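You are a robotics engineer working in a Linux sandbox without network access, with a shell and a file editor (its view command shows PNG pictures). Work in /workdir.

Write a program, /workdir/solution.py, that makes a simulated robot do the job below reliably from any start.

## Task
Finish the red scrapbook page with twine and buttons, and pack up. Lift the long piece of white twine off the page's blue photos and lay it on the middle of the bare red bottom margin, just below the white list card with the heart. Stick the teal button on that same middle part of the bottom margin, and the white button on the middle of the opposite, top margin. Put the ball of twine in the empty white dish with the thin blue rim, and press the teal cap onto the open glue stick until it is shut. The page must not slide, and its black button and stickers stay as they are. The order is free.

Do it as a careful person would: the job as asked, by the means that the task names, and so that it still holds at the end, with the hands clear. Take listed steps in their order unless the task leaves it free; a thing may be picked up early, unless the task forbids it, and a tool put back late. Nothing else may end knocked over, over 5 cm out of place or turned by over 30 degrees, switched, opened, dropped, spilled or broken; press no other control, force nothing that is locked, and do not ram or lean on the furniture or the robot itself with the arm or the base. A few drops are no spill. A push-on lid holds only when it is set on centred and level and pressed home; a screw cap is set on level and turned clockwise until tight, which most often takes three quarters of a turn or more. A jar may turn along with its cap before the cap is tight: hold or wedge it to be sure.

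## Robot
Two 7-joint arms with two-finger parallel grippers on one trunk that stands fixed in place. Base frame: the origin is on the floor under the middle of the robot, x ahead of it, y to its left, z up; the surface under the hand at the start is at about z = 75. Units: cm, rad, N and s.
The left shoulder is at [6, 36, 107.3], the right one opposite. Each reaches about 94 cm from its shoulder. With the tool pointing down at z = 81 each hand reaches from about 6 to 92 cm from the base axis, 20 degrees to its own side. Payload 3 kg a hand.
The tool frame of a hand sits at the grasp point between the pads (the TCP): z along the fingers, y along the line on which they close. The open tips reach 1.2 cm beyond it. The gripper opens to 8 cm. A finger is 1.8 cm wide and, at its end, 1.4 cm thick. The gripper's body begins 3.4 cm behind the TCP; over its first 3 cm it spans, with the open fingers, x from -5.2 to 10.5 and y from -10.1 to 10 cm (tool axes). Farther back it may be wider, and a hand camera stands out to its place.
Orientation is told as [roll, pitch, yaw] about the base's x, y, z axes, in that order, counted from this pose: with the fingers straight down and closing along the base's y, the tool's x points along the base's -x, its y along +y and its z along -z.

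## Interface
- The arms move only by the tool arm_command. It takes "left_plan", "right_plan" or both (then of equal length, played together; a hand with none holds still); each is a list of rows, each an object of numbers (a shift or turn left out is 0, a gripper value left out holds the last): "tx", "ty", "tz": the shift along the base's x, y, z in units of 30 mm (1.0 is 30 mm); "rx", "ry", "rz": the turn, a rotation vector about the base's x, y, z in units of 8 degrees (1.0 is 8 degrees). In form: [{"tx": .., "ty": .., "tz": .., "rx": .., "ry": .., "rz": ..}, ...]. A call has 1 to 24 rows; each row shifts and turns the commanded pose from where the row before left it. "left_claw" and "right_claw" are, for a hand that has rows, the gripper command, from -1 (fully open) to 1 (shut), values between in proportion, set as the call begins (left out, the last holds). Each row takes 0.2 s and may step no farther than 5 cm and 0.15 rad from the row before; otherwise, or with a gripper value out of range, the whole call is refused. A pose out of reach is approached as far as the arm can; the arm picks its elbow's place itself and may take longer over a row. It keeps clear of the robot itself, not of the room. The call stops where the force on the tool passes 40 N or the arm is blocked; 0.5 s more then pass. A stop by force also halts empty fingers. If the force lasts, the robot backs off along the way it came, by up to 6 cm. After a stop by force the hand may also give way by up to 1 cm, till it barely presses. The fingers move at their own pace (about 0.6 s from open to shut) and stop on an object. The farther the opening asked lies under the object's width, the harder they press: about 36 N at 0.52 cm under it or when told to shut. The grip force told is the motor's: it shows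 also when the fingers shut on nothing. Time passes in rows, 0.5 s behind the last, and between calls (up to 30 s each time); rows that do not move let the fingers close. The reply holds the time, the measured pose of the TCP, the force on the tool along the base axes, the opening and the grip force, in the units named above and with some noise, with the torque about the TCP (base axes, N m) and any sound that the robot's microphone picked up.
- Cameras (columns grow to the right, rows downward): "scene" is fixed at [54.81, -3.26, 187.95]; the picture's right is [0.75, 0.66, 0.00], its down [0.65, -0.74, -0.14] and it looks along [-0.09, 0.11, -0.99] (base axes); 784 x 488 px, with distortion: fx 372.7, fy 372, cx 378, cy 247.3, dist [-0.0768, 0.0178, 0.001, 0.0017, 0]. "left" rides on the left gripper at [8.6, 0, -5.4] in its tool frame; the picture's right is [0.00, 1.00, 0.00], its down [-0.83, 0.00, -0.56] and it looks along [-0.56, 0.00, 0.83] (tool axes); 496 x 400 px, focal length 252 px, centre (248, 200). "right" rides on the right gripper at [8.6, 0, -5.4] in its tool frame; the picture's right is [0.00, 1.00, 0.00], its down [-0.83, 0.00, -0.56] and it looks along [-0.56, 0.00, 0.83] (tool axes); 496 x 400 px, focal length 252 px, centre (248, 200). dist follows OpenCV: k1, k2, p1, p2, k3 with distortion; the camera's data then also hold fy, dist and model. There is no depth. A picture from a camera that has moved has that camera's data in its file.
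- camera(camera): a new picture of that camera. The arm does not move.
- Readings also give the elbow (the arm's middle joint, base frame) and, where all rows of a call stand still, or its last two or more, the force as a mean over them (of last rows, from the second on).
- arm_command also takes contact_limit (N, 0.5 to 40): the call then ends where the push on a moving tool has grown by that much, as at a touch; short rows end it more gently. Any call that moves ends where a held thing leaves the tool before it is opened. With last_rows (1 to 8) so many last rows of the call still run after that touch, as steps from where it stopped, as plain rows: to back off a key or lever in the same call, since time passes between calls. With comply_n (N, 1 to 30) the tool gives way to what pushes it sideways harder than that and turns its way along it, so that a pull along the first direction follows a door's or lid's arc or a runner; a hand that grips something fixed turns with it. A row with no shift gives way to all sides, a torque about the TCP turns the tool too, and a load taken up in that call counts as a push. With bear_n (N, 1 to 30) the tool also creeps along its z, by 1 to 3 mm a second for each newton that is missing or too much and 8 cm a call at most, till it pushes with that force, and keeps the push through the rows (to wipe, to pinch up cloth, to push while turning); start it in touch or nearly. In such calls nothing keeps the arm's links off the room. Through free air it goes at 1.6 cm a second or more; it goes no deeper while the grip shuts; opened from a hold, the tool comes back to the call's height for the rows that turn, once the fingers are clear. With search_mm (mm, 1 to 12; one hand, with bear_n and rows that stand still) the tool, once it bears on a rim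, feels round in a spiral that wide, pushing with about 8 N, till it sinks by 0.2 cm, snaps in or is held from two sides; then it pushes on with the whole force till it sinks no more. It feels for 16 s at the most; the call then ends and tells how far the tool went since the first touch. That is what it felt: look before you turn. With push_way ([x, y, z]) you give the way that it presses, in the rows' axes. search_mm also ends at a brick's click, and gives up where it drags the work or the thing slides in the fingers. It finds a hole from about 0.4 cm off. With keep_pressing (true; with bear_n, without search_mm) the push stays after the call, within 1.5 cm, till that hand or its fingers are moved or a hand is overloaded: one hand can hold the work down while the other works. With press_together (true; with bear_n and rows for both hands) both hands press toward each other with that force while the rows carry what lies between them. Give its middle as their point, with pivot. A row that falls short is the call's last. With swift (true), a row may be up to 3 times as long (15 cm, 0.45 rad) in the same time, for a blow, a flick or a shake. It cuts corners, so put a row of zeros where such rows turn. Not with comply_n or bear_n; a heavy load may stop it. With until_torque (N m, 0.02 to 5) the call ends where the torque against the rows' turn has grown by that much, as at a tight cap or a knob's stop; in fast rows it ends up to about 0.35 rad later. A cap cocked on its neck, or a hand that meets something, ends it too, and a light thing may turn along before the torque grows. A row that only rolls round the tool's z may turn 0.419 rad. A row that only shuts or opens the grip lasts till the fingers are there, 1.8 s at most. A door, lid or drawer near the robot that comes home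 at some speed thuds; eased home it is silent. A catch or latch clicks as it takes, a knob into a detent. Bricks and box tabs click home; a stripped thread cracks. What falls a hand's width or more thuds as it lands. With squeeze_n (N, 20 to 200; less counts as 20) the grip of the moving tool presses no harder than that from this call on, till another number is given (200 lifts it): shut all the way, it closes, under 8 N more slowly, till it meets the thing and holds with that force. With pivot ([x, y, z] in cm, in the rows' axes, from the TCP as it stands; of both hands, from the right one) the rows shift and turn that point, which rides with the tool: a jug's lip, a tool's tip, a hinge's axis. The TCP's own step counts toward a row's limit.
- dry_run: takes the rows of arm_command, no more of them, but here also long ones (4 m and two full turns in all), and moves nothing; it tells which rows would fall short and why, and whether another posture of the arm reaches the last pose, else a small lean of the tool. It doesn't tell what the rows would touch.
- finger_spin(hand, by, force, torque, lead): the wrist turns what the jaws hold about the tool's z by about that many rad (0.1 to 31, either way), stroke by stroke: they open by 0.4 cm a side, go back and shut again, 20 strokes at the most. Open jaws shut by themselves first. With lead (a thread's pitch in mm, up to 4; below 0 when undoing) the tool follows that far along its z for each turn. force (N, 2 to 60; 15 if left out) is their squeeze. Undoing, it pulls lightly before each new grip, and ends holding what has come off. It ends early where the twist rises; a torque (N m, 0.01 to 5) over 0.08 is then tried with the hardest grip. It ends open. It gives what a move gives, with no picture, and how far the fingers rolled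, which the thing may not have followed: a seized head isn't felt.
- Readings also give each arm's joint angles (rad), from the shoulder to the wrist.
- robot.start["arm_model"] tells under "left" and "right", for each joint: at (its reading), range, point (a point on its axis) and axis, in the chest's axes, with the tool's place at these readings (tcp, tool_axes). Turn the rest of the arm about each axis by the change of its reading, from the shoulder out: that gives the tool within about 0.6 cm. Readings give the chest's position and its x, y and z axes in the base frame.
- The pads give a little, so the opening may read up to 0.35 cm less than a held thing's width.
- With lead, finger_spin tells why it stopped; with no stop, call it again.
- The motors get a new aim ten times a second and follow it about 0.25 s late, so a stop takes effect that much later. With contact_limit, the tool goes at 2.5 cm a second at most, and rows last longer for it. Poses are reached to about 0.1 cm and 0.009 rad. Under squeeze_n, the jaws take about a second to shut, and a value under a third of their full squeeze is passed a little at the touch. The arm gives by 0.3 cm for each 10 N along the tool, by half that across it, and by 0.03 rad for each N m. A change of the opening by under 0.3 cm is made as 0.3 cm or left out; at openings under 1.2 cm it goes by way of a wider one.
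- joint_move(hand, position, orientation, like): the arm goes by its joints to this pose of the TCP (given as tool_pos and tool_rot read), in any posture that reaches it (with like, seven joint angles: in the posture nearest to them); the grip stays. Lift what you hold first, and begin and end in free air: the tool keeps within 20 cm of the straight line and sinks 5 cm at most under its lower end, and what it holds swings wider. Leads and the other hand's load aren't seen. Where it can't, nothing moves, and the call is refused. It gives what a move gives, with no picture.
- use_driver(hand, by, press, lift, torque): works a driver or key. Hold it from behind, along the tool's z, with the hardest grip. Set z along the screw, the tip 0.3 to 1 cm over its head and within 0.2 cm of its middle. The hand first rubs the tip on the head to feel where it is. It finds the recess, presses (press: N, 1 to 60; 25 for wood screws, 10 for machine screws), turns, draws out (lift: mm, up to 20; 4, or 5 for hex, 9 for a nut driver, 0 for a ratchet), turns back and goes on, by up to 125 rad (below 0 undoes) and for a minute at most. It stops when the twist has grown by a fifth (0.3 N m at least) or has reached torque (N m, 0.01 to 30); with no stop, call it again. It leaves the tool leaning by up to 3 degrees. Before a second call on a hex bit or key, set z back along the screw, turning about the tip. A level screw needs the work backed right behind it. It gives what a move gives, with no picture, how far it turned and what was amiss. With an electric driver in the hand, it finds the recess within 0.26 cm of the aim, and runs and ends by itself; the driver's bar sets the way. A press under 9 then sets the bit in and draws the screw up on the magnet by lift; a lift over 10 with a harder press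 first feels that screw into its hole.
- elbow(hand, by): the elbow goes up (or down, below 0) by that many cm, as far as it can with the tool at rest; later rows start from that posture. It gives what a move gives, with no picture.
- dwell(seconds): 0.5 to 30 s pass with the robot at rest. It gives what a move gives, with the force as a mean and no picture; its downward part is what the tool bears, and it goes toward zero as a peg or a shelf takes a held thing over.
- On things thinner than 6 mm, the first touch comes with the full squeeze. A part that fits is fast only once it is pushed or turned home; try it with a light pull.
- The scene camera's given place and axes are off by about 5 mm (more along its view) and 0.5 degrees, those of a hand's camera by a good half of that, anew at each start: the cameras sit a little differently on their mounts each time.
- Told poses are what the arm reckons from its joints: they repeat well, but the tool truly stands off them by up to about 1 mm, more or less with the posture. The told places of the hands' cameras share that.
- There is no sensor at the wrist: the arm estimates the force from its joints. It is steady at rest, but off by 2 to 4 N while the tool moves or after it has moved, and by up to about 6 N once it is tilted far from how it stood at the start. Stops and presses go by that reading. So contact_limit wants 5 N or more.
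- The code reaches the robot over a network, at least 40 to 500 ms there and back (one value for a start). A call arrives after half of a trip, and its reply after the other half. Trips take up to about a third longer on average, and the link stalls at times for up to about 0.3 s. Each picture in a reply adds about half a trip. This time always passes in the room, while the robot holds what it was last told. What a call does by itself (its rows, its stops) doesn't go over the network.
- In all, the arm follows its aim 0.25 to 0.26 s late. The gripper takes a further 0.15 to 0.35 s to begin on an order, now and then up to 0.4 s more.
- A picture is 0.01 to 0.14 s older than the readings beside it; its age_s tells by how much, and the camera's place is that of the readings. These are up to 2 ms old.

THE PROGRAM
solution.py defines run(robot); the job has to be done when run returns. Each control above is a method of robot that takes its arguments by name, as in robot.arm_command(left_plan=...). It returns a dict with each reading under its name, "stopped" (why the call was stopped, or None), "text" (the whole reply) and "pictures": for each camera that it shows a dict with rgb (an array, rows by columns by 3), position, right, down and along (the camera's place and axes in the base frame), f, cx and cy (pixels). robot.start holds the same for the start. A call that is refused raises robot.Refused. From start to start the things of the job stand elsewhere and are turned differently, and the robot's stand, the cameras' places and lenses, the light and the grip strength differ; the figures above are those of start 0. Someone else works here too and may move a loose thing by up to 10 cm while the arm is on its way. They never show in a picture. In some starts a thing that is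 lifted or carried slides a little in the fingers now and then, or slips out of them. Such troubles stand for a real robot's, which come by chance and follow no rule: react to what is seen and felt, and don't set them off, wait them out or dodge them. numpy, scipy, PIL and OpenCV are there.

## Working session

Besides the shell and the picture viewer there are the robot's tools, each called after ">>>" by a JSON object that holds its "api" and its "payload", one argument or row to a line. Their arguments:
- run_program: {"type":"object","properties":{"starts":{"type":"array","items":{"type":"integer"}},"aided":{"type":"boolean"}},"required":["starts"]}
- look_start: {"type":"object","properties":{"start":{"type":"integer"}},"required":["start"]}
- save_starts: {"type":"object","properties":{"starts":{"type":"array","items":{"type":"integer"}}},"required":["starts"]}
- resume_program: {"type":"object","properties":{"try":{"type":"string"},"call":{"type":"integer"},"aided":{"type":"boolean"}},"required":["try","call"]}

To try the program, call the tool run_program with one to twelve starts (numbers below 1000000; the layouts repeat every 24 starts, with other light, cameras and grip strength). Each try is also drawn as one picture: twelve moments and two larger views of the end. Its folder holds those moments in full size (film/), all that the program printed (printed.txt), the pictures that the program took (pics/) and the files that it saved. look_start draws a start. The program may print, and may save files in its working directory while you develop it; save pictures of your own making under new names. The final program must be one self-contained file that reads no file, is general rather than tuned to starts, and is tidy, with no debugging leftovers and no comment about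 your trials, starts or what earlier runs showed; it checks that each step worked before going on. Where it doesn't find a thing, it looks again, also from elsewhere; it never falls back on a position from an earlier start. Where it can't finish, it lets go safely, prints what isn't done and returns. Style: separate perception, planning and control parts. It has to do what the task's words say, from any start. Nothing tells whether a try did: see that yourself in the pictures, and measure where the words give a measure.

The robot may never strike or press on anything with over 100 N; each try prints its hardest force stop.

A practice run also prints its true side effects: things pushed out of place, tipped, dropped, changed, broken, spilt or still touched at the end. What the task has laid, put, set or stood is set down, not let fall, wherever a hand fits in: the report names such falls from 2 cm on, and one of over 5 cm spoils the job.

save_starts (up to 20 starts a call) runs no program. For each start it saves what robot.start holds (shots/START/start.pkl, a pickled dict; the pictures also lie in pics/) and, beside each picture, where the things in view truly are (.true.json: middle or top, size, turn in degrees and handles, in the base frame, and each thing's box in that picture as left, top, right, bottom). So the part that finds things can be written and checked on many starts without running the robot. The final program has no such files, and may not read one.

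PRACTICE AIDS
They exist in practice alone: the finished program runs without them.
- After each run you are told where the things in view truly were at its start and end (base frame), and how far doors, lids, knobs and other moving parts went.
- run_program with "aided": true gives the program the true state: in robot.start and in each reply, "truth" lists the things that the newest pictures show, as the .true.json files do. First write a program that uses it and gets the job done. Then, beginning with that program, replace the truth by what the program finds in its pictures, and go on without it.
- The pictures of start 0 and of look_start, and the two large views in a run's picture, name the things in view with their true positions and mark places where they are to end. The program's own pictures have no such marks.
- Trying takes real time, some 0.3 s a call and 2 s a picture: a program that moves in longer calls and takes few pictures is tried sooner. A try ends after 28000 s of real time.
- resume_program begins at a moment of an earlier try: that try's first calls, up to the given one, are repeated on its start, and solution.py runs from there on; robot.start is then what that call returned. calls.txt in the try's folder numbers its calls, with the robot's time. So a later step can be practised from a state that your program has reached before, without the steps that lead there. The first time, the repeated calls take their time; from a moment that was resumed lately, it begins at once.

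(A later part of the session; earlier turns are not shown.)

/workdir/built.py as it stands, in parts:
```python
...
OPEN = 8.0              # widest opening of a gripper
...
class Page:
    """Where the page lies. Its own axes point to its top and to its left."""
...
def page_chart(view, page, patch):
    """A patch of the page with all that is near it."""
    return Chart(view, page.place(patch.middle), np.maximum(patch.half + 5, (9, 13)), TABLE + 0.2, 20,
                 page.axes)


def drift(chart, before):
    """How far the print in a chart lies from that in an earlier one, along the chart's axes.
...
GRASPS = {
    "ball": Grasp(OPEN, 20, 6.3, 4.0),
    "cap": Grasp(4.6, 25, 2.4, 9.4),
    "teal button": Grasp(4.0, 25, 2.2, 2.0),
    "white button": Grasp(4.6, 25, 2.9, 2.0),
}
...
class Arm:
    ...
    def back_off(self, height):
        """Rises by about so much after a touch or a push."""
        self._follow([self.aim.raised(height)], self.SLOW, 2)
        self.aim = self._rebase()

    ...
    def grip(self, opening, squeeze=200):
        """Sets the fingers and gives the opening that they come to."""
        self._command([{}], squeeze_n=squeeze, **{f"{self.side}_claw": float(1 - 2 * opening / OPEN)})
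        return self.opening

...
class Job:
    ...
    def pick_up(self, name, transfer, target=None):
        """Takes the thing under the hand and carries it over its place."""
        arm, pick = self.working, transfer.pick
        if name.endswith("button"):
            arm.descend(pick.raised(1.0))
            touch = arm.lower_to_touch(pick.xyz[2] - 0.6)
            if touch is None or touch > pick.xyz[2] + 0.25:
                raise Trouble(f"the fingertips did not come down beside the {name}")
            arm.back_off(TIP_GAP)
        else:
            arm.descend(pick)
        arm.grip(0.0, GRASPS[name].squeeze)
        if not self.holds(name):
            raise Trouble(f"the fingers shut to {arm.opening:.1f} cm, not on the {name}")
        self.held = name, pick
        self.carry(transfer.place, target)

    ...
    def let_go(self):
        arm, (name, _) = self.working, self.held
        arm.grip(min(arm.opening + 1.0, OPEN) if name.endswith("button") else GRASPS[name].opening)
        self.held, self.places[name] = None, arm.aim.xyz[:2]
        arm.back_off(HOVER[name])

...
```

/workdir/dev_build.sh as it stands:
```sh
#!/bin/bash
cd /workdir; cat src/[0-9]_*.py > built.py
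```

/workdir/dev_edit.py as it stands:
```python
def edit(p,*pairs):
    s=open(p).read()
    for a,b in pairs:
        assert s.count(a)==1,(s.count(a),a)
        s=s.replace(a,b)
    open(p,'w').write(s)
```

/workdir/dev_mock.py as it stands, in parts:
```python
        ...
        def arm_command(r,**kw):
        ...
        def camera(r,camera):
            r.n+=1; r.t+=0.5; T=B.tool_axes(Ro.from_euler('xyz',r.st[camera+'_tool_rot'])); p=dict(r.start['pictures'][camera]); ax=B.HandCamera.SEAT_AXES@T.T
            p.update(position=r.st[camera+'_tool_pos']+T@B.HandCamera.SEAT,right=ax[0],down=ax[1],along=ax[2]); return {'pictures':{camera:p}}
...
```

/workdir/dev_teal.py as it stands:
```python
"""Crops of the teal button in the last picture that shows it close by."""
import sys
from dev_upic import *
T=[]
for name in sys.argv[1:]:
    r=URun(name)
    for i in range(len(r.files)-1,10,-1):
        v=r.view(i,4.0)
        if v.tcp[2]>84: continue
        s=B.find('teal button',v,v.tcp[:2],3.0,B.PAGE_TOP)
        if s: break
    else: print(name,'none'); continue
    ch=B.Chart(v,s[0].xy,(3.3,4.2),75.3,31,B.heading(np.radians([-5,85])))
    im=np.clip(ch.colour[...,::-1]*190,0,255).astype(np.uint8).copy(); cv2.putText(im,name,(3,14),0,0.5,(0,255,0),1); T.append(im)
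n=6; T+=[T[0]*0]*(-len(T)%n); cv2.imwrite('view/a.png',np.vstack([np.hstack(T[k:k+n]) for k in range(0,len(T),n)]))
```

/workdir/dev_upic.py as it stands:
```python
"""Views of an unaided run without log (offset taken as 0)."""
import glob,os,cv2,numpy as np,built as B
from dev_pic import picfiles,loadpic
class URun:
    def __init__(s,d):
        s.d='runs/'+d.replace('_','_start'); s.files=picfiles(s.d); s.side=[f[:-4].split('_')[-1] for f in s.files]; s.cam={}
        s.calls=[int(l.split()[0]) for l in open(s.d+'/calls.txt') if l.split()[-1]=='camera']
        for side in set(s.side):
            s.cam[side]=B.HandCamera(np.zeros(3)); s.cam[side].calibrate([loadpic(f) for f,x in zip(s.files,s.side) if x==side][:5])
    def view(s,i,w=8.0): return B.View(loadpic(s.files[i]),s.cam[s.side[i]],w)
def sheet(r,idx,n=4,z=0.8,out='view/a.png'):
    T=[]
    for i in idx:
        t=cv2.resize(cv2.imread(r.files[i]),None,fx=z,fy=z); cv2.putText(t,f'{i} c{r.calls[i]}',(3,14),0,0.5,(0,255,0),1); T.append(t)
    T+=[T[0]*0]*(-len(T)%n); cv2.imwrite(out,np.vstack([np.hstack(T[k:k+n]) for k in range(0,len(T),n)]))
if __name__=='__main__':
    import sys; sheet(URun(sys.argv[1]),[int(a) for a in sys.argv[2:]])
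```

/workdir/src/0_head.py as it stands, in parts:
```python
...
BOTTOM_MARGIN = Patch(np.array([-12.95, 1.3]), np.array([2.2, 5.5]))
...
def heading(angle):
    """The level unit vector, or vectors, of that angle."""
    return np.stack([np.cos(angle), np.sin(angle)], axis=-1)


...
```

```bash
cd /workdir && cat > dev_slide.py <<'E'
"""Page drift over an unaided run, from its pictures of the bottom margin: dev_slide.py run x y"""
import sys
from dev_upic import *
np.set_printoptions(precision=2,suppress=True)
name=sys.argv[1]; r=URun(name); bm=np.array([float(sys.argv[2]),float(sys.argv[3])])
ang=np.radians(-5); page=B.Page(bm-B.BOTTOM_MARGIN.middle@B.heading(ang+np.array([0,np.pi/2])),ang)
for i in range(len(r.files)):
    v=r.view(i,8.0)
    if np.linalg.norm(v.tcp[:2]-bm)>25: continue
    c=B.page_chart(v,page,B.BOTTOM_MARGIN)
    if c.seen.mean()<0.5: continue
    if 'ref' not in dir():
        if v.origin[2]>96: continue
        ref=c
    print(i,'call',r.calls[i],r.side[i],v.tcp,'seen %.2f'%c.seen.mean(),B.drift(c,ref))
E
python dev_slide.py 035_161 56.8 10.4; python dev_slide.py 035_155 56.8 -4.5
```

```text
23 call 79 right [51.7  12.74 83.73] seen 0.94 [0. 0.]
25 call 97 right [51.67 12.81 83.76] seen 0.95 [0.02 0.09]
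26 call 99 right [51.8  12.8  83.76] seen 0.95 [0.   0.07]
29 call 118 right [56.89  8.28 81.32] seen 0.82 [-0.07  0.31]
30 call 126 right [56.83  8.35 81.42] seen 0.83 [0.03 0.37]
36 call 166 right [56.86  8.28 81.44] seen 0.83 [0.05 0.41]
37 call 170 right [51.83 12.87 83.76] seen 0.95 [0.13 0.41]
40 call 180 right [51.98 13.27 83.79] seen 0.95 [0.11 0.39]
23 call 80 right [62.29 -6.14 83.68] seen 0.94 [0. 0.]
25 call 97 right [62.18 -6.17 83.75] seen 0.93 [-0.07 -0.02]
26 call 99 right [62.08 -6.09 83.73] seen 0.93 [-0.06  0.01]
29 call 118 right [57.01 -6.85 81.34] seen 0.81 [-0.17  0.25]
30 call 126 right [56.93 -6.89 81.36] seen 0.81 [-0.08  0.28]
36 call 161 right [56.98 -6.8  81.25] seen 0.81 [-0.05  0.33]
37 call 164 right [62.1  -6.16 83.78] seen 0.93 [0.06 0.37]
40 call 172 right [62.24 -5.75 83.7 ] seen 0.93 [0.07 0.36]
```

```bash
cd /workdir && grep -n "TIP_GAP" src/*.py; for d in 036_155 036_161 034_131 034_133 034_146; do echo $d; python dev_log.py $d 90 250 'lay_button' | grep -v cam | grep -A3 "set_down/lower_to_touch" | cut -c1-200; done; sed -n 105,120p runs/035_start161/calls.txt
```

```text
src/3_plan.py:179:TIP_GAP = 0.08          # the fingertips' height over the foot of a held button
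src/3_plan.py:189:    return fingertips_on(foot + TIP_GAP * UP, yaw, tilt)
src/5_job.py:212:            arm.back_off(TIP_GAP)
036_155
112 set_down/lower_to_touch r24 {cl5.0} t257.7 p[56.86 -7.6 76.71] F[1.9 1.6 -0.4] w2.18
113 set_down/lower_to_touch r20 {cl5.0} t260.1 p[56.88 -7.59 76.41] F[-0.1 1.8 0.3] w2.18 TOUCH8
114 let_go/grip r1 {sq200, 0.2} t261.4 p[56.88 -7.6 76.42] F[0.1 1.8 -0.3] w3.17
115 let_go/back_off r10 t264.2 p[56.88 -7.56 81.27] F[-0.8 0.2 -0.8] w3.17
127 choose_transfer/travel r12 t288.2 p[38.54 -18.49 81.49] F[-1.7 1.8 -1.6] w4.0
--
140 set_down/lower_to_touch r24 {cl5.0} t317.2 p[82.66 -10.6 76.83] F[0.4 2.9 1.9] w2.85
141 set_down/lower_to_touch r19 {cl5.0} t319.9 p[82.69 -10.59 76.55] F[-0.7 2.2 1.9] w2.85 TOUCH9
142 let_go/grip r1 {sq200, 0.04} t321.2 p[82.68 -10.6 76.55] F[-0.5 2.4 1.5] w3.87
143 let_go/back_off r10 t324.0 p[82.67 -10.55 81.5] F[0.2 0.5 -2.6] w3.87
036_161
151 set_down/lower_to_touch r24 {cl5.0} t342.6 p[57.39 7.77 76.64] F[0.6 0.6 0.2] w2.18
152 set_down/lower_to_touch r20 {cl5.0} t345.3 p[57.41 7.75 76.35] F[0.5 0.7 0.8] w2.18 TOUCH10
153 let_go/grip r1 {sq200, 0.2} t346.5 p[57.41 7.75 76.36] F[0.7 0.8 0.3] w3.2
154 let_go/back_off r10 t349.3 p[57.38 7.74 81.26] F[1.4 0.7 -1.4] w3.2
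166 go_to_rest/travel r22 t375.4 p[37.97 -49.94 108.23] F[1.4 0.1 -0.1] w4.01
--
184 set_down/lower_to_touch l24 {cl5.0} t414.4 p[82.49 4.57 76.88] F[-0.3 0. 1.2] w2.89
185 set_down/lower_to_touch l19 {cl5.0} t416.9 p[82.51 4.57 76.66] F[-0.3 0.5 1.5] w2.89 TOUCH9
186 let_go/grip l1 {sq200, 0.03} t418.2 p[82.51 4.57 76.66] F[-0.2 0.3 1.1] w3.88
187 let_go/back_off l10 t421.0 p[82.47 4.57 81.62] F[-0.8 0.4 -0.9] w3.88
034_131
136 set_down/lower_to_touch l24 {cl5.0} t294.9 p[56.89 -4.97 76.67] F[1.7 -0.4 0.8] w2.18
137 set_down/lower_to_touch l18 {cl5.0} t297.3 p[56.9 -4.99 76.3] F[1.8 -0.1 1.5] w2.18 TOUCH8
138 let_go/grip l1 {sq200, 0.2} t298.4 p[56.9 -5. 76.3] F[1.8 -0.2 1.3] w3.17
139 let_go/back_off l10 t301.0 p[56.93 -4.97 81.25] F[0.7 -0.6 -0.1] w3.17
151 go_to_rest/travel l22 t326.0 p[38.03 49.99 108.2] F[0.2 0.3 0.2] w4.0
--
165 set_down/lower_to_touch r24 {cl5.0} t358.1 p[82.7 -10.49 76.83] F[0.9 -1. 3.] w2.86
166 set_down/lower_to_touch r18 {cl5.0} t360.7 p[82.7 -10.51 76.53] F[1.1 -0.8 2.8] w2.86 TOUCH10
167 let_go/grip r1 {sq200, 0.04} t362.0 p[82.7 -10.51 76.53] F[1.3 -0.7 2.4] w3.86
168 let_go/back_off r10 t364.6 p[82.7 -10.42 81.46] F[-0.2 -2.1 1.] w3.86
034_133
129 set_down/lower_to_touch r24 {cl5.0} t276.0 p[62.51 -1.58 76.6] F[-0.4 1.8 2.] w2.18
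130 set_down/lower_to_touch r19 {cl5.0} t277.8 p[62.54 -1.56 76.56] F[-0.2 3.1 2.7] w2.18 TOUCH6
131 let_go/grip r1 {sq200, 0.2} t278.9 p[62.54 -1.56 76.56] F[0. 2.6 1.9] w3.17
132 let_go/back_off r10 t281.5 p[62.49 -1.57 81.44] F[1.2 2.8 0.1] w3.2
144 choose_transfer/travel r12 t302.5 p[46.61 -18.64 81.66] F[0.8 3.1 1.1] w3.99
--
157 set_down/lower_to_touch r24 {cl5.0} t329.4 p[87.2 -5.75 76.95] F[-2. -0.6 1.1] w2.87
158 set_down/lower_to_touch r18 {cl5.0} t331.1 p[87.2 -5.76 76.79] F[-1. 0.3 3.5] w2.87 TOUCH6
159 let_go/grip r1 {sq200, 0.03} t332.2 p[87.2 -5.77 76.79] F[-0.8 0.3 3.4] w3.89
160 let_go/back_off r10 t334.8 p[87.19 -5.77 81.7] F[-1.7 -0.2 1.] w3.89
034_146
127 set_down/lower_to_touch r24 {cl5.0} t287.4 p[55.81 3.85 76.6] F[0.4 0.2 1.] w2.18
128 set_down/lower_to_touch r18 {cl5.0} t289.3 p[55.82 3.87 76.42] F[0.4 0. 2.4] w2.18 TOUCH6
129 let_go/grip r1 {sq200, 0.2} t290.5 p[55.79 3.79 76.43] F[1.4 -0.1 1.2] w3.18
130 let_go/back_off r10 t293.2 p[55.81 3.88 81.3] F[-0.5 -1.2 -1.5] w3.18
142 choose_transfer/travel r14 t315.0 p[44.15 -1.95 81.53] F[0.9 -2.5 -0.1] w4.0
--
155 set_down/lower_to_touch r24 {cl5.0} t342.8 p[82.68 -0.35 76.91] F[0.3 -0.3 1.6] w2.88
156 set_down/lower_to_touch r20 {cl5.0} t345.4 p[82.71 -0.33 76.69] F[-0.3 -0.5 2.5] w2.88 TOUCH10
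157 let_go/grip r1 {sq200, 0.03} t346.4 p[82.67 -0.35 76.68] F[-0.7 -1. 0.] w3.87
158 let_go/back_off r10 t349.1 p[82.61 -0.37 81.58] F[0.4 -1.2 -0.1] w3.87
105 236.4 s camera
106 239.8 s arm_command
107 244.7 s arm_command
108 246.0 s arm_command
109 247.4 s arm_command
110 249.3 s arm_command
111 253.3 s arm_command
112 258.9 s arm_command
113 261.3 s arm_command
114 262.5 s arm_command
115 265.3 s arm_command
116 266.6 s arm_command
117 268.0 s arm_command
118 268.3 s camera
119 270.1 s arm_command
120 273.0 s arm_command
```

```bash
cd /workdir && python dev_teal.py 035_152 035_153 035_154 035_155 035_156 035_157 035_158 035_159 035_160 035_161 035_162 035_163
```

```text
(no output)
```

View /workdir/view/a.png

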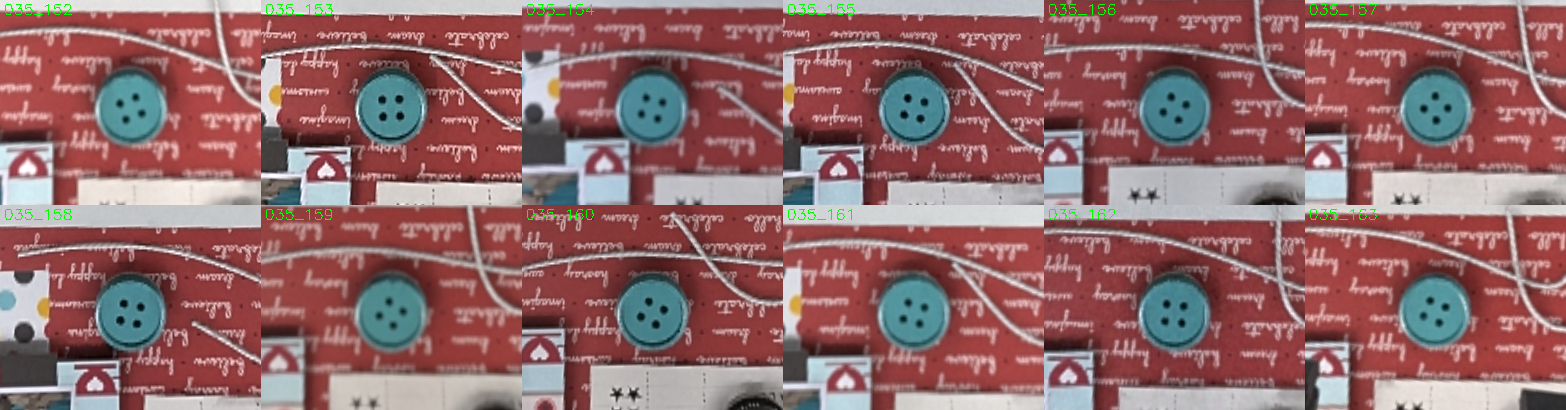

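```bash
cd /workdir && cat > solution.py <<'E'
import numpy as np
def show(robot,label,r):
    c=robot.camera(camera='right'); t={x['name']:x for x in c.get('truth') or []}
    print(label,r['right_tool_pos'],r['right_wrist_force'],r['right_grip_width'],t.get('page bottom margin',{}).get('top'))
def run(robot):
    r=robot.start; show(robot,'touch',r)
    w=r['right_grip_width']
    r=robot.arm_command(right_plan=[{}],right_claw=1-2*(w+1)/8,squeeze_n=200); show(robot,'open',r)
    r=robot.arm_command(right_plan=[{'tz':0.2}]*8+[{}]*2); show(robot,'up',r)
E
```

```text
(no output)
```

>>> {"api": "resume_program", "payload": {
  "try": "035_start161",
  "call": 113,
  "aided": true
}}

```text
start 161: the program ran to its end; ended at 267 s after 5 calls; force stops 0; side effects: none; picture: runs/037_start161/film.png
truly, at the start (base frame, cm): long piece of twine middle [67.8, 1.9, 75.5]; page bottom margin top [56.8, 10.4, 75.0], turned -95.0 degrees; self-adhesive button middle [43.8, -8.4, 75.3], turned 58.0 degrees; page top margin top [82.5, 4.6, 75.0], turned -95.0 degrees; self-adhesive button middle [33.0, 11.7, 75.3], turned -47.0 degrees; ball of twine middle [40.7, 16.1, 78.3], turned -116.0 degrees; bead dish middle [34.6, 57.1, 76.2], turned 115.0 degrees; glue stick middle [35.1, -17.1, 79.1], turned 57.0 degrees; self-adhesive button middle [67.0, -23.5, 75.3], turned -90.0 degrees; self-adhesive button middle [67.5, -28.5, 75.3], turned -65.0 degrees; ticket booth sticker middle [68.3, -3.1, 75.6], turned -90.0 degrees; card middle [76.0, -28.0, 75.0], turned -86.0 degrees; brown tape roll middle [68.7, 33.6, 75.3], turned -90.0 degrees; film strip paper middle [59.3, 38.9, 75.0], its own corners [[56.6, 39.8, 75.0], [57.7, 36.6,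 75.0], [62.0, 38.1, 75.0], [61.0, 41.3, 75.0]], 100% lying open; paper film frame middle [63.2, 40.6, 75.3], its own corners [[61.7, 41.1, 75.2], [62.1, 39.4, 75.2], [64.6, 40.1, 75.3], [64.2, 41.9, 75.3]], 100% lying open; paper camera middle [59.3, 41.2, 75.2], its own corners [[57.5, 43.4, 75.2], [56.4, 40.8, 75.2], [61.1, 38.9, 75.2], [62.2, 41.5, 75.3]], 100% lying open
truly, at the end (base frame, cm): long piece of twine middle [56.5, 11.4, 75.1]; page bottom margin top [56.8, 10.5, 75.0], turned -95.0 degrees; self-adhesive button middle [43.8, -8.4, 75.3], turned 58.0 degrees; page top margin top [82.5, 4.7, 75.0], turned -95.0 degrees; self-adhesive button middle [56.9, 8.3, 75.3], turned -112.0 degrees; ball of twine middle [34.6, 57.2, 79.1], turned -50.0 degrees; bead dish middle [34.6, 57.1, 76.2], turned 115.0 degrees; self-adhesive button middle [62.1, 12.6, 75.4], turned -70.0 degrees; heart sticker middle [65.3, 10.0, 75.2], turned -90.0 degrees; short piece of twine middle [64.1, 13.7, 75.3]; scrapbook page middle [69.7, 8.1, 75.2], turned -95.0 degrees; ticket booth sticker middle [68.3, -3.1, 75.6], turned -90.0 degrees; star sticker middle [80.3, 15.0, 75.3], turned -90.0 degrees; brown tape roll middle [68.7, 33.6, 75.3], turned -90.0 degrees; film strip paper middle [59.3, 38.9, 75.0], its own corners [[56.6, 39.8, 75.0], [57.7, 36.6, 75.0], [62.0, 38.1, 75.0], [61.0, 41.3, 75.0]], 100% lying open; paper film frame middle [63.2, 40.6, 75.3], its own corners [[61.7, 41.1, 75.2], [62.1, 39.4, 75.2], [64.6, 40.1, 75.3], [64.2, 41.9, 75.3]], 100% lying open
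truly, parts that move: press crank turns from 0 (shut) to 360 (open) degrees: 0 at the start, 0 to 0 on the way, 0 at the end
touch [56.87, 8.23, 76.32] [0.4, 1.1, 1.3] 2.18 [56.8, 10.5, 75.0]
open [56.88, 8.24, 76.37] [0.7, 1.1, 1.9] 3.16 [56.8, 10.5, 75.0]
up [56.89, 8.24, 81.07] [1.2, 0.0, -1.3] 3.16 [56.8, 10.5, 75.0]
```

```bash
cd /workdir && cat > solution.py <<'E'
def run(robot):
    r=robot.start
    print(r['right_tool_pos'],r['right_wrist_force'],r['right_grip_width'])
E
```

```text
(no output)
```

>>> {"api": "resume_program", "payload": {
  "try": "035_start161",
  "call": 114
}}

```text
start 161: the program ran to its end; ended at 263 s after 0 calls; force stops 0; side effects: twine long is still touched; picture: runs/038_start161/film.png
truly, at the start (base frame, cm): long piece of twine middle [67.8, 1.9, 75.5]; page bottom margin top [56.8, 10.4, 75.0], turned -95.0 degrees; self-adhesive button middle [43.8, -8.4, 75.3], turned 58.0 degrees; page top margin top [82.5, 4.6, 75.0], turned -95.0 degrees; self-adhesive button middle [33.0, 11.7, 75.3], turned -47.0 degrees; ball of twine middle [40.7, 16.1, 78.3], turned -116.0 degrees; bead dish middle [34.6, 57.1, 76.2], turned 115.0 degrees; glue stick middle [35.1, -17.1, 79.1], turned 57.0 degrees; self-adhesive button middle [67.0, -23.5, 75.3], turned -90.0 degrees; self-adhesive button middle [67.5, -28.5, 75.3], turned -65.0 degrees; ticket booth sticker middle [68.3, -3.1, 75.6], turned -90.0 degrees; card middle [76.0, -28.0, 75.0], turned -86.0 degrees; brown tape roll middle [68.7, 33.6, 75.3], turned -90.0 degrees; film strip paper middle [59.3, 38.9, 75.0], its own corners [[56.6, 39.8, 75.0], [57.7, 36.6, 75.0], [62.0, 38.1, 75.0], [61.0, 41.3, 75.0]], 100% lying open; paper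 film frame middle [63.2, 40.6, 75.3], its own corners [[61.7, 41.1, 75.2], [62.1, 39.4, 75.2], [64.6, 40.1, 75.3], [64.2, 41.9, 75.3]], 100% lying open; paper camera middle [59.3, 41.2, 75.2], its own corners [[57.5, 43.4, 75.2], [56.4, 40.8, 75.2], [61.1, 38.9, 75.2], [62.2, 41.5, 75.3]], 100% lying open
truly, at the end (base frame, cm): long piece of twine middle [56.5, 11.5, 75.1]; page bottom margin top [56.8, 10.7, 75.0], turned -96.0 degrees; self-adhesive button middle [43.8, -8.4, 75.3], turned 58.0 degrees; page top margin top [82.5, 4.7, 75.0], turned -96.0 degrees; self-adhesive button middle [56.9, 8.5, 75.3], turned -112.0 degrees; ball of twine middle [34.6, 57.2, 79.1], turned -50.0 degrees; bead dish middle [34.6, 57.1, 76.2], turned 115.0 degrees; self-adhesive button middle [62.1, 12.8, 75.4], turned -70.0 degrees; heart sticker middle [65.3, 10.2, 75.2], turned -90.0 degrees; short piece of twine middle [64.2, 13.9, 75.3]; scrapbook page middle [69.6, 8.2, 75.2], turned -96.0 degrees; ticket booth sticker middle [68.2, -2.9, 75.6], turned -90.0 degrees; star sticker middle [80.3, 15.1, 75.3], turned -90.0 degrees; brown tape roll middle [68.7, 33.6, 75.3], turned -90.0 degrees; film strip paper middle [59.3, 38.9, 75.0], its own corners [[56.6, 39.8, 75.0], [57.7, 36.6, 75.0], [62.0, 38.1, 75.0], [61.0, 41.3, 75.0]], 100% lying open; paper film frame middle [63.2, 40.6, 75.3], its own corners [[61.7, 41.1, 75.2], [62.1, 39.4, 75.2], [64.6, 40.1, 75.3], [64.2, 41.9, 75.3]], 100% lying open
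[56.9, 8.24, 76.39] [0.9, 1.2, 2.1] 3.16
```

```bash
cd /workdir && cat > solution.py <<'E'
def run(robot):
    r=robot.start; w=r['right_grip_width']
    print(r['right_tool_pos'],r['right_wrist_force'],r['right_grip_width'])
    r=robot.arm_command(right_plan=[{'tz':0.2/3},{},{}]); print(r['right_tool_pos'],r['right_wrist_force'],r['right_grip_width'])
    c=robot.camera(camera='right'); print([(x['name'],x.get('top',x.get('centre'))) for x in c['truth'] if 'page' in x['name'] or 'button' in x['name']])
    r=robot.arm_command(right_plan=[{}],right_claw=1-2*(w+1)/8,squeeze_n=200); print(r['right_tool_pos'],r['right_wrist_force'],r['right_grip_width'])
E
```

```text
(no output)
```

>>> {"api": "resume_program", "payload": {
  "try": "035_start161",
  "call": 113,
  "aided": true
}}

```text
start 161: the program ran to its end; ended at 264 s after 3 calls; force stops 0; side effects: none; picture: runs/039_start161/film.png
truly, at the start (base frame, cm): long piece of twine middle [67.8, 1.9, 75.5]; page bottom margin top [56.8, 10.4, 75.0], turned -95.0 degrees; self-adhesive button middle [43.8, -8.4, 75.3], turned 58.0 degrees; page top margin top [82.5, 4.6, 75.0], turned -95.0 degrees; self-adhesive button middle [33.0, 11.7, 75.3], turned -47.0 degrees; ball of twine middle [40.7, 16.1, 78.3], turned -116.0 degrees; bead dish middle [34.6, 57.1, 76.2], turned 115.0 degrees; glue stick middle [35.1, -17.1, 79.1], turned 57.0 degrees; self-adhesive button middle [67.0, -23.5, 75.3], turned -90.0 degrees; self-adhesive button middle [67.5, -28.5, 75.3], turned -65.0 degrees; ticket booth sticker middle [68.3, -3.1, 75.6], turned -90.0 degrees; card middle [76.0, -28.0, 75.0], turned -86.0 degrees; brown tape roll middle [68.7, 33.6, 75.3], turned -90.0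 degrees; film strip paper middle [59.3, 38.9, 75.0], its own corners [[56.6, 39.8, 75.0], [57.7, 36.6, 75.0], [62.0, 38.1, 75.0], [61.0, 41.3, 75.0]], 100% lying open; paper film frame middle [63.2, 40.6, 75.3], its own corners [[61.7, 41.1, 75.2], [62.1, 39.4, 75.2], [64.6, 40.1, 75.3], [64.2, 41.9, 75.3]], 100% lying open; paper camera middle [59.3, 41.2, 75.2], its own corners [[57.5, 43.4, 75.2], [56.4, 40.8, 75.2], [61.1, 38.9, 75.2], [62.2, 41.5, 75.3]], 100% lying open
truly, at the end (base frame, cm): long piece of twine middle [56.4, 11.1, 75.1]; page bottom margin top [56.8, 10.5, 75.0], turned -95.0 degrees; self-adhesive button middle [43.8, -8.4, 75.3], turned 58.0 degrees; page top margin top [82.5, 4.7, 75.0], turned -95.0 degrees; self-adhesive button middle [56.9, 8.3, 75.3], turned -112.0 degrees; ball of twine middle [34.6, 57.2, 79.1], turned -50.0 degrees; bead dish middle [34.6, 57.1, 76.2], turned 115.0 degrees; self-adhesive button middle [62.1, 12.6, 75.4], turned -70.0 degrees; heart sticker middle [65.3, 10.0, 75.2], turned -90.0 degrees; short piece of twine middle [64.1, 13.7, 75.3]; scrapbook page middle [69.7, 8.0, 75.2], turned -95.0 degrees; ticket booth sticker middle [68.3, -3.1, 75.6], turned -90.0 degrees; star sticker middle [80.3, 15.0, 75.3], turned -90.0 degrees; brown tape roll middle [68.7, 33.6, 75.3], turned -90.0 degrees; film strip paper middle [59.3, 38.9, 75.0], its own corners [[56.6, 39.8, 75.0], [57.7, 36.6, 75.0], [62.0, 38.1, 75.0], [61.0, 41.3, 75.0]], 100% lying open; paper film frame middle [63.2, 40.6, 75.3], its own corners [[61.7, 41.1, 75.2], [62.1, 39.4, 75.2], [64.6, 40.1, 75.3], [64.2, 41.9, 75.3]], 100% lying open
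[56.87, 8.23, 76.32] [0.4, 1.1, 1.3] 2.18
[56.89, 8.22, 76.46] [0.6, 1.4, 0.9] 2.18
[('page bottom margin', [56.8, 10.5, 75.0]), ('self-adhesive button', [43.8, -8.4, 75.3]), ('page top margin', [82.5, 4.7, 75.0]), ('self-adhesive button', [56.9, 8.3, 75.4]), ('self-adhesive button', [62.1, 12.6, 75.4]), ('scrapbook page', [69.7, 8.0, 75.2])]
[56.89, 8.22, 76.46] [0.6, 1.3, 0.8] 3.16
```

```bash
cd /workdir && python - <<'E'
from dev_edit import edit
edit('src/5_job.py',('''        arm.grip(min(arm.opening + 1.0, OPEN) if name.endswith("button") else GRASPS[name].opening)
''','''        if name.endswith("button"):
            arm.back_off(0.22)      # a fingertip that bears on the page or the twine would drag it
            arm.grip(arm.opening + 1.0)
        else:
            arm.grip(GRASPS[name].opening)
'''))
E
./dev_build.sh && cp built.py solution.py && cp built.py ckpt_040.py && python dev_mock.py 0.05 0 3 2>&1 | tail -4
```

```text
All done.
start 0 calls 182 time 397
All done.
start 3 calls 184 time 403
```

>>> {"api": "run_program", "payload": {
  "starts": [164,165,166,167,168,169,170,171,172,173,174,175]
}}

```text
start 164: the program ran to its end; ended at 368 s after 176 calls; force stops 0; side effects: none; picture: runs/040_start164/film.png
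truly, at the start (base frame, cm): long piece of twine middle [67.8, -8.0, 75.5]; page bottom margin top [56.8, 0.5, 75.0], turned -95.0 degrees; self-adhesive button middle [38.0, -2.6, 75.3], turned -36.0 degrees; page top margin top [82.5, -5.4, 75.0], turned -95.0 degrees; self-adhesive button middle [28.5, 5.5, 75.3], turned 173.0 degrees; ball of twine middle [27.9, 20.2, 78.3], turned -99.0 degrees; bead dish middle [44.1, 28.7, 76.2], turned -49.0 degrees; glue stick middle [31.1, -25.3, 79.1], turned 23.0 degrees; brown tape roll middle [68.7, 23.6, 75.3], turned -90.0 degrees; paper film frame middle [63.2, 30.6, 75.3], its own corners [[61.7, 31.2, 75.2], [62.1, 29.4, 75.2], [64.6, 30.1, 75.3], [64.2, 31.9, 75.3]], 100% lying open; film strip paper middle [59.3, 29.0, 75.0], its own corners [[56.6, 29.8, 75.0], [57.7, 26.6, 75.0], [62.0, 28.1, 75.0], [61.0, 31.4, 75.0]], 100% lying open; round paper tag middle [62.7, 32.9, 75.3], its own corners [[60.7, 34.8, 75.2], [60.7, 30.8, 75.3], [64.7, 31.0, 75.4], [64.7, 35.1, 75.3]], 100% lying open; paper camera middle [59.3, 31.2, 75.2], its own corners [[57.5, 33.4, 75.2], [56.4, 30.8, 75.2], [61.1, 29.0, 75.2], [62.2, 31.5, 75.3]], 100% lying open; paper pennant middle [59.6, 31.7, 75.2], its own corners [[58.3, 31.7, 75.2], [58.3, 31.5, 75.2], [61.3, 30.5, 75.3], [60.4, 33.1, 75.2]], 100% lying open; spare zip pull middle [68.9, 33.5, 75.5], turned -116.0 degrees; paper clock face middle [59.5, 31.6, 75.1], its own corners [[58.1, 33.0, 75.1], [58.1, 30.1, 75.1], [61.0, 30.2, 75.2], [61.0, 33.1, 75.2]], 100% lying open
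truly, at the end (base frame, cm): long piece of twine middle [56.4, 1.0, 75.1]; page bottom margin top [56.7, 0.4, 75.0], turned -95.0 degrees; self-adhesive button middle [82.2, -5.5, 75.3], turned 120.0 degrees; page top margin top [82.4, -5.4, 75.0], turned -95.0 degrees; self-adhesive button middle [56.6, -2.7, 75.3], turned 115.0 degrees; ball of twine middle [44.1, 28.7, 79.1], turned -74.0 degrees; bead dish middle [44.1, 28.7, 76.2], turned -49.0 degrees; glue stick middle [31.1, -25.3, 79.1], turned 22.0 degrees; glue stick cap middle [31.1, -25.3, 83.0], turned -77.0 degrees; paper word strip middle [56.0, 36.4, 75.1], its own corners [[55.8, 37.8, 75.1], [55.7, 35.0, 75.1], [56.2, 34.9, 75.1], [56.3, 37.8, 75.1]], 100% lying open; card strip middle [58.0, -61.5, 75.0], turned -93.0 degrees; paper label middle [56.9, 35.8, 75.2], its own corners [[56.9, 37.2, 75.2], [56.4, 34.5, 75.2], [56.9, 34.3, 75.2], [57.4, 37.1, 75.2]], 100% lying open; starry paper card middle [58.8, 37.6, 75.1], its own corners [[56.7, 41.1, 75.1], [56.2, 33.6, 75.1], [61.0, 34.1, 75.2], [61.2, 41.6, 75.2]], 100% lying open; white tape roll middle [59.4, 36.8, 75.7], turned -90.0 degrees; black paper offcut middle [56.6, 33.6, 75.0], its own corners [[52.5, 34.3, 75.0], [55.8, 30.1, 75.0], [60.4, 32.5, 75.0], [57.6, 37.7, 75.0]], 100% lying open; small paper flag middle [57.4, 34.3, 75.2], its own corners [[57.0, 34.1, 75.2], [57.0, 33.9, 75.2], [57.8, 33.6, 75.2], [57.7, 35.7, 75.2]], 100% lying open
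All done.

start 165: the program ran to its end; ended at 746 s after 353 calls; force stops 0; side effects: button teal tipped; picture: runs/040_start165/film.png
truly, at the start (base frame, cm): long piece of twine middle [67.8, -8.1, 75.5]; page bottom margin top [56.8, 0.4, 75.0], turned -95.0 degrees; self-adhesive button middle [33.5, -14.8, 75.3], turned 159.0 degrees; page top margin top [82.5, -5.4, 75.0], turned -95.0 degrees; self-adhesive button middle [28.5, 6.1, 75.3], turned -30.0 degrees; ball of twine middle [30.1, 29.4, 78.3], turned -130.0 degrees; bead dish middle [34.6, 45.5, 76.2], turned -32.0 degrees; glue stick middle [29.1, -24.9, 79.1], turned 170.0 degrees; film strip paper middle [59.3, 28.9, 75.0], its own corners [[56.6, 29.8, 75.0], [57.7, 26.6, 75.0], [62.0, 28.1, 75.0], [61.0, 31.3, 75.0]], 100% lying open; paper camera middle [59.3, 31.2, 75.2], its own corners [[57.5, 33.4, 75.2], [56.4, 30.8, 75.2], [61.1, 28.9, 75.2], [62.2, 31.5, 75.3]], 100% lying open; paper clock face middle [59.5, 31.6, 75.1], its own corners [[58.1, 32.9, 75.1], [58.1, 30.1, 75.1], [61.0, 30.2, 75.2], [61.0, 33.1, 75.2]], 100% lying open; paper pennant middle [59.6, 31.7, 75.2], its own corners [[58.3, 31.7, 75.2], [58.3, 31.5, 75.2], [61.4, 30.5, 75.3], [60.4, 33.1, 75.2]], 100% lying open; black paper offcut middle [56.6, 33.6, 75.0], its own corners [[52.5, 34.2, 75.0], [55.8, 30.1, 75.0], [60.4, 32.5, 75.0], [57.6, 37.7, 75.0]], 100% lying open; small paper flag middle [57.4, 34.3, 75.2], its own corners [[57.0, 34.0, 75.2], [57.0, 33.9, 75.2], [57.8, 33.6, 75.2], [57.7, 35.7, 75.2]], 100% lying open; paper film frame middle [63.2, 30.6, 75.3], its own corners [[61.7, 31.1, 75.2], [62.1, 29.4, 75.2], [64.6, 30.1, 75.3], [64.2, 31.9, 75.3]], 100% lying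 open; paper label middle [56.9, 35.8, 75.2], its own corners [[56.9, 37.2, 75.2], [56.4, 34.5, 75.2], [56.9, 34.3, 75.2], [57.4, 37.1, 75.2]], 100% lying open
truly, at the end (base frame, cm): long piece of twine middle [56.5, 0.9, 75.1]; page bottom margin top [56.8, 0.4, 75.0], turned -95.0 degrees; self-adhesive button middle [82.7, -5.6, 75.3], turned -36.0 degrees; page top margin top [82.5, -5.4, 75.0], turned -95.0 degrees; self-adhesive button middle [36.8, 4.6, 75.3], turned -170.0 degrees; ball of twine middle [34.6, 45.4, 79.1], turned -96.0 degrees; bead dish middle [34.6, 45.5, 76.2], turned -32.0 degrees; glue stick middle [29.2, -24.9, 79.1], turned 170.0 degrees; glue stick cap middle [29.2, -24.9, 83.0], turned -76.0 degrees; card strip middle [58.0, -61.5, 75.0], turned -93.0 degrees; paper label middle [56.9, 35.8, 75.2], its own corners [[56.9, 37.2, 75.2], [56.4, 34.5, 75.2], [56.9, 34.3, 75.2], [57.4, 37.1, 75.2]], 100% lying open; starry paper card middle [58.8, 37.6, 75.1], its own corners [[56.7, 41.1, 75.1], [56.3, 33.6, 75.1], [61.0, 34.1, 75.2], [61.2, 41.6, 75.2]], 100% lying open; white tape roll middle [59.5, 36.8, 75.7], turned -90.0 degrees; black paper offcut middle [56.6, 33.6, 75.0], its own corners [[52.5, 34.2, 75.0], [55.8, 30.1, 75.0], [60.4, 32.5, 75.0], [57.6, 37.7, 75.0]], 100% lying open; paper ticket middle [59.5, 36.9, 75.2], its own corners [[57.6, 37.7, 75.2], [59.5, 34.7, 75.2], [61.4, 36.0, 75.3], [59.4, 39.0, 75.2]], 100% lying open; seat ticket middle [59.2, 36.1, 75.2], its own corners [[58.0, 38.3, 75.2], [58.6, 33.6, 75.2], [60.2, 33.9, 75.2], [60.1, 38.6, 75.2]], 100% lying open
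truly, parts that move: right wall lamp head turns from -35 (shut) to 35 (open) degrees: 0 at the start, 0 to 0 on the way, 0 at the end; desk cleaner bottle trigger turns from 0 (shut) to 20 (open) degrees: -0 at the start, -0 to -0 on the way, -0 at the end; press crank turns from 0 (shut) to 360 (open) degrees: 0 at the start, 0 to 0 on the way, 0 at the end; punch lever turns from -14 (shut) to 0 (open) degrees: -14 at the start, -14 to -14 on the way, -14 at the end; punch ram slides from -1 (shut) to 14 (open) mm: 12.2 at the start, 12.2 to 12.2 on the way, 12.2 at the end
To stick on the teal button: the right hand was stopped in row 7 (right hand): the held thing left the tool; the commanded pose is now the measured one.
To stick on the teal button: the teal button is not to be seen.
To stick on the teal button: the teal button is not to be seen.
To stick on the teal button: the teal button is not to be seen.
To stick on the teal button: the teal button is not to be seen.
To stick on the teal button: the teal button is not to be seen.
To stick on the teal button: the teal button is not to be seen.
To stick on the teal button: the teal button is not to be seen.
Not done: stick on the teal button.

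start 166: the program ran to its end; ended at 439 s after 185 calls; force stops 0; side effects: none; picture: runs/040_start166/film.png
truly, at the start (base frame, cm): long piece of twine middle [67.8, -3.1, 75.5]; page bottom margin top [56.8, 5.4, 75.0], turned -95.0 degrees; self-adhesive button middle [31.1, 0.2, 75.3], turned -52.0 degrees; page top margin top [82.5, -0.4, 75.0], turned -95.0 degrees; self-adhesive button middle [24.7, 3.9, 75.3], turned -146.0 degrees; ball of twine middle [43.2, 28.9, 78.3], turned -155.0 degrees; bead dish middle [28.4, 19.5, 76.2], turned 0.0 degrees; glue stick middle [28.5, -20.9, 79.1], turned -1.0 degrees; glue stick cap middle [42.0, -24.0, 76.7], turned -90.0 degrees; self-adhesive button middle [67.0, -28.5, 75.3], turned -90.0 degrees; self-adhesive button middle [67.5, -33.5, 75.3], turned -65.0 degrees; film strip paper middle [59.3, 33.9, 75.0], its own corners [[56.6, 34.8, 75.0], [57.7, 31.6, 75.0], [62.0, 33.1, 75.0], [61.0, 36.3, 75.0]], 100% lying open; brown tape roll middle [68.7, 28.6, 75.3], turned -90.0 degrees; self-adhesive button middle [62.1, 7.5, 75.4], turned -70.0 degrees; ticket booth sticker middle [68.3, -8.1, 75.6], turned -90.0 degrees; short piece of twine middle [64.1, 8.7, 75.3]
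truly, at the end (base frame, cm): long piece of twine middle [56.9, 6.5, 75.1]; page bottom margin top [56.9, 5.4, 75.0], turned -95.0 degrees; self-adhesive button middle [82.6, -0.5, 75.3], turned 96.0 degrees; page top margin top [82.6, -0.4, 75.0], turned -95.0 degrees; self-adhesive button middle [57.7, 3.2, 75.3], turned -89.0 degrees; ball of twine middle [28.6, 19.4, 79.1], turned -177.0 degrees; bead dish middle [28.4, 19.5, 76.2], turned 0.0 degrees; glue stick middle [28.4, -20.9, 79.1], turned -1.0 degrees; card strip middle [58.0, -56.5, 75.0], turned -93.0 degrees; glue stick cap middle [28.4, -20.9, 83.0], turned -74.0 degrees; black paper offcut middle [56.6, 38.6, 75.0], its own corners [[52.5, 39.2, 75.0], [55.8, 35.1, 75.0], [60.4, 37.5, 75.0], [57.6, 42.7, 75.0]], 100% lying open; starry paper card middle [58.8, 42.6, 75.1], its own corners [[56.7, 46.1, 75.1], [56.3, 38.6, 75.1], [61.0, 39.1, 75.2], [61.2, 46.6, 75.2]], 100% lying open; white tape roll middle [59.5, 41.8, 75.7], turned -90.0 degrees; paper ticket middle [59.5, 41.9, 75.2], its own corners [[57.6, 42.7, 75.2], [59.6, 39.7, 75.2], [61.4, 41.0, 75.3], [59.4, 44.0, 75.2]], 100% lying open; seat ticket middle [59.2, 41.1, 75.2], its own corners [[58.0, 43.3, 75.2], [58.6, 38.6, 75.2], [60.2, 38.9, 75.2], [60.1, 43.6, 75.2]], 100% lying open; paper camera middle [59.3, 36.2, 75.2], its own corners [[57.5, 38.4, 75.2], [56.4, 35.8, 75.2], [61.1, 33.9, 75.2], [62.2, 36.5, 75.3]], 100% lying open
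truly, parts that move: punch lever turns from -14 (shut) to 0 (open) degrees: -14 at the start, -14 to -14 on the way, -14 at the end; press crank turns from 0 (shut) to 360 (open) degrees: 0 at the start, 0 to 0 on the way, 0 at the end; punch ram slides from -1 (shut) to 14 (open) mm: 12.2 at the start, 12.2 to 12.2 on the way, 12.2 at the end
All done.

start 167: the program ran to its end; ended at 410 s after 193 calls; force stops 0; side effects: none; picture: runs/040_start167/film.png
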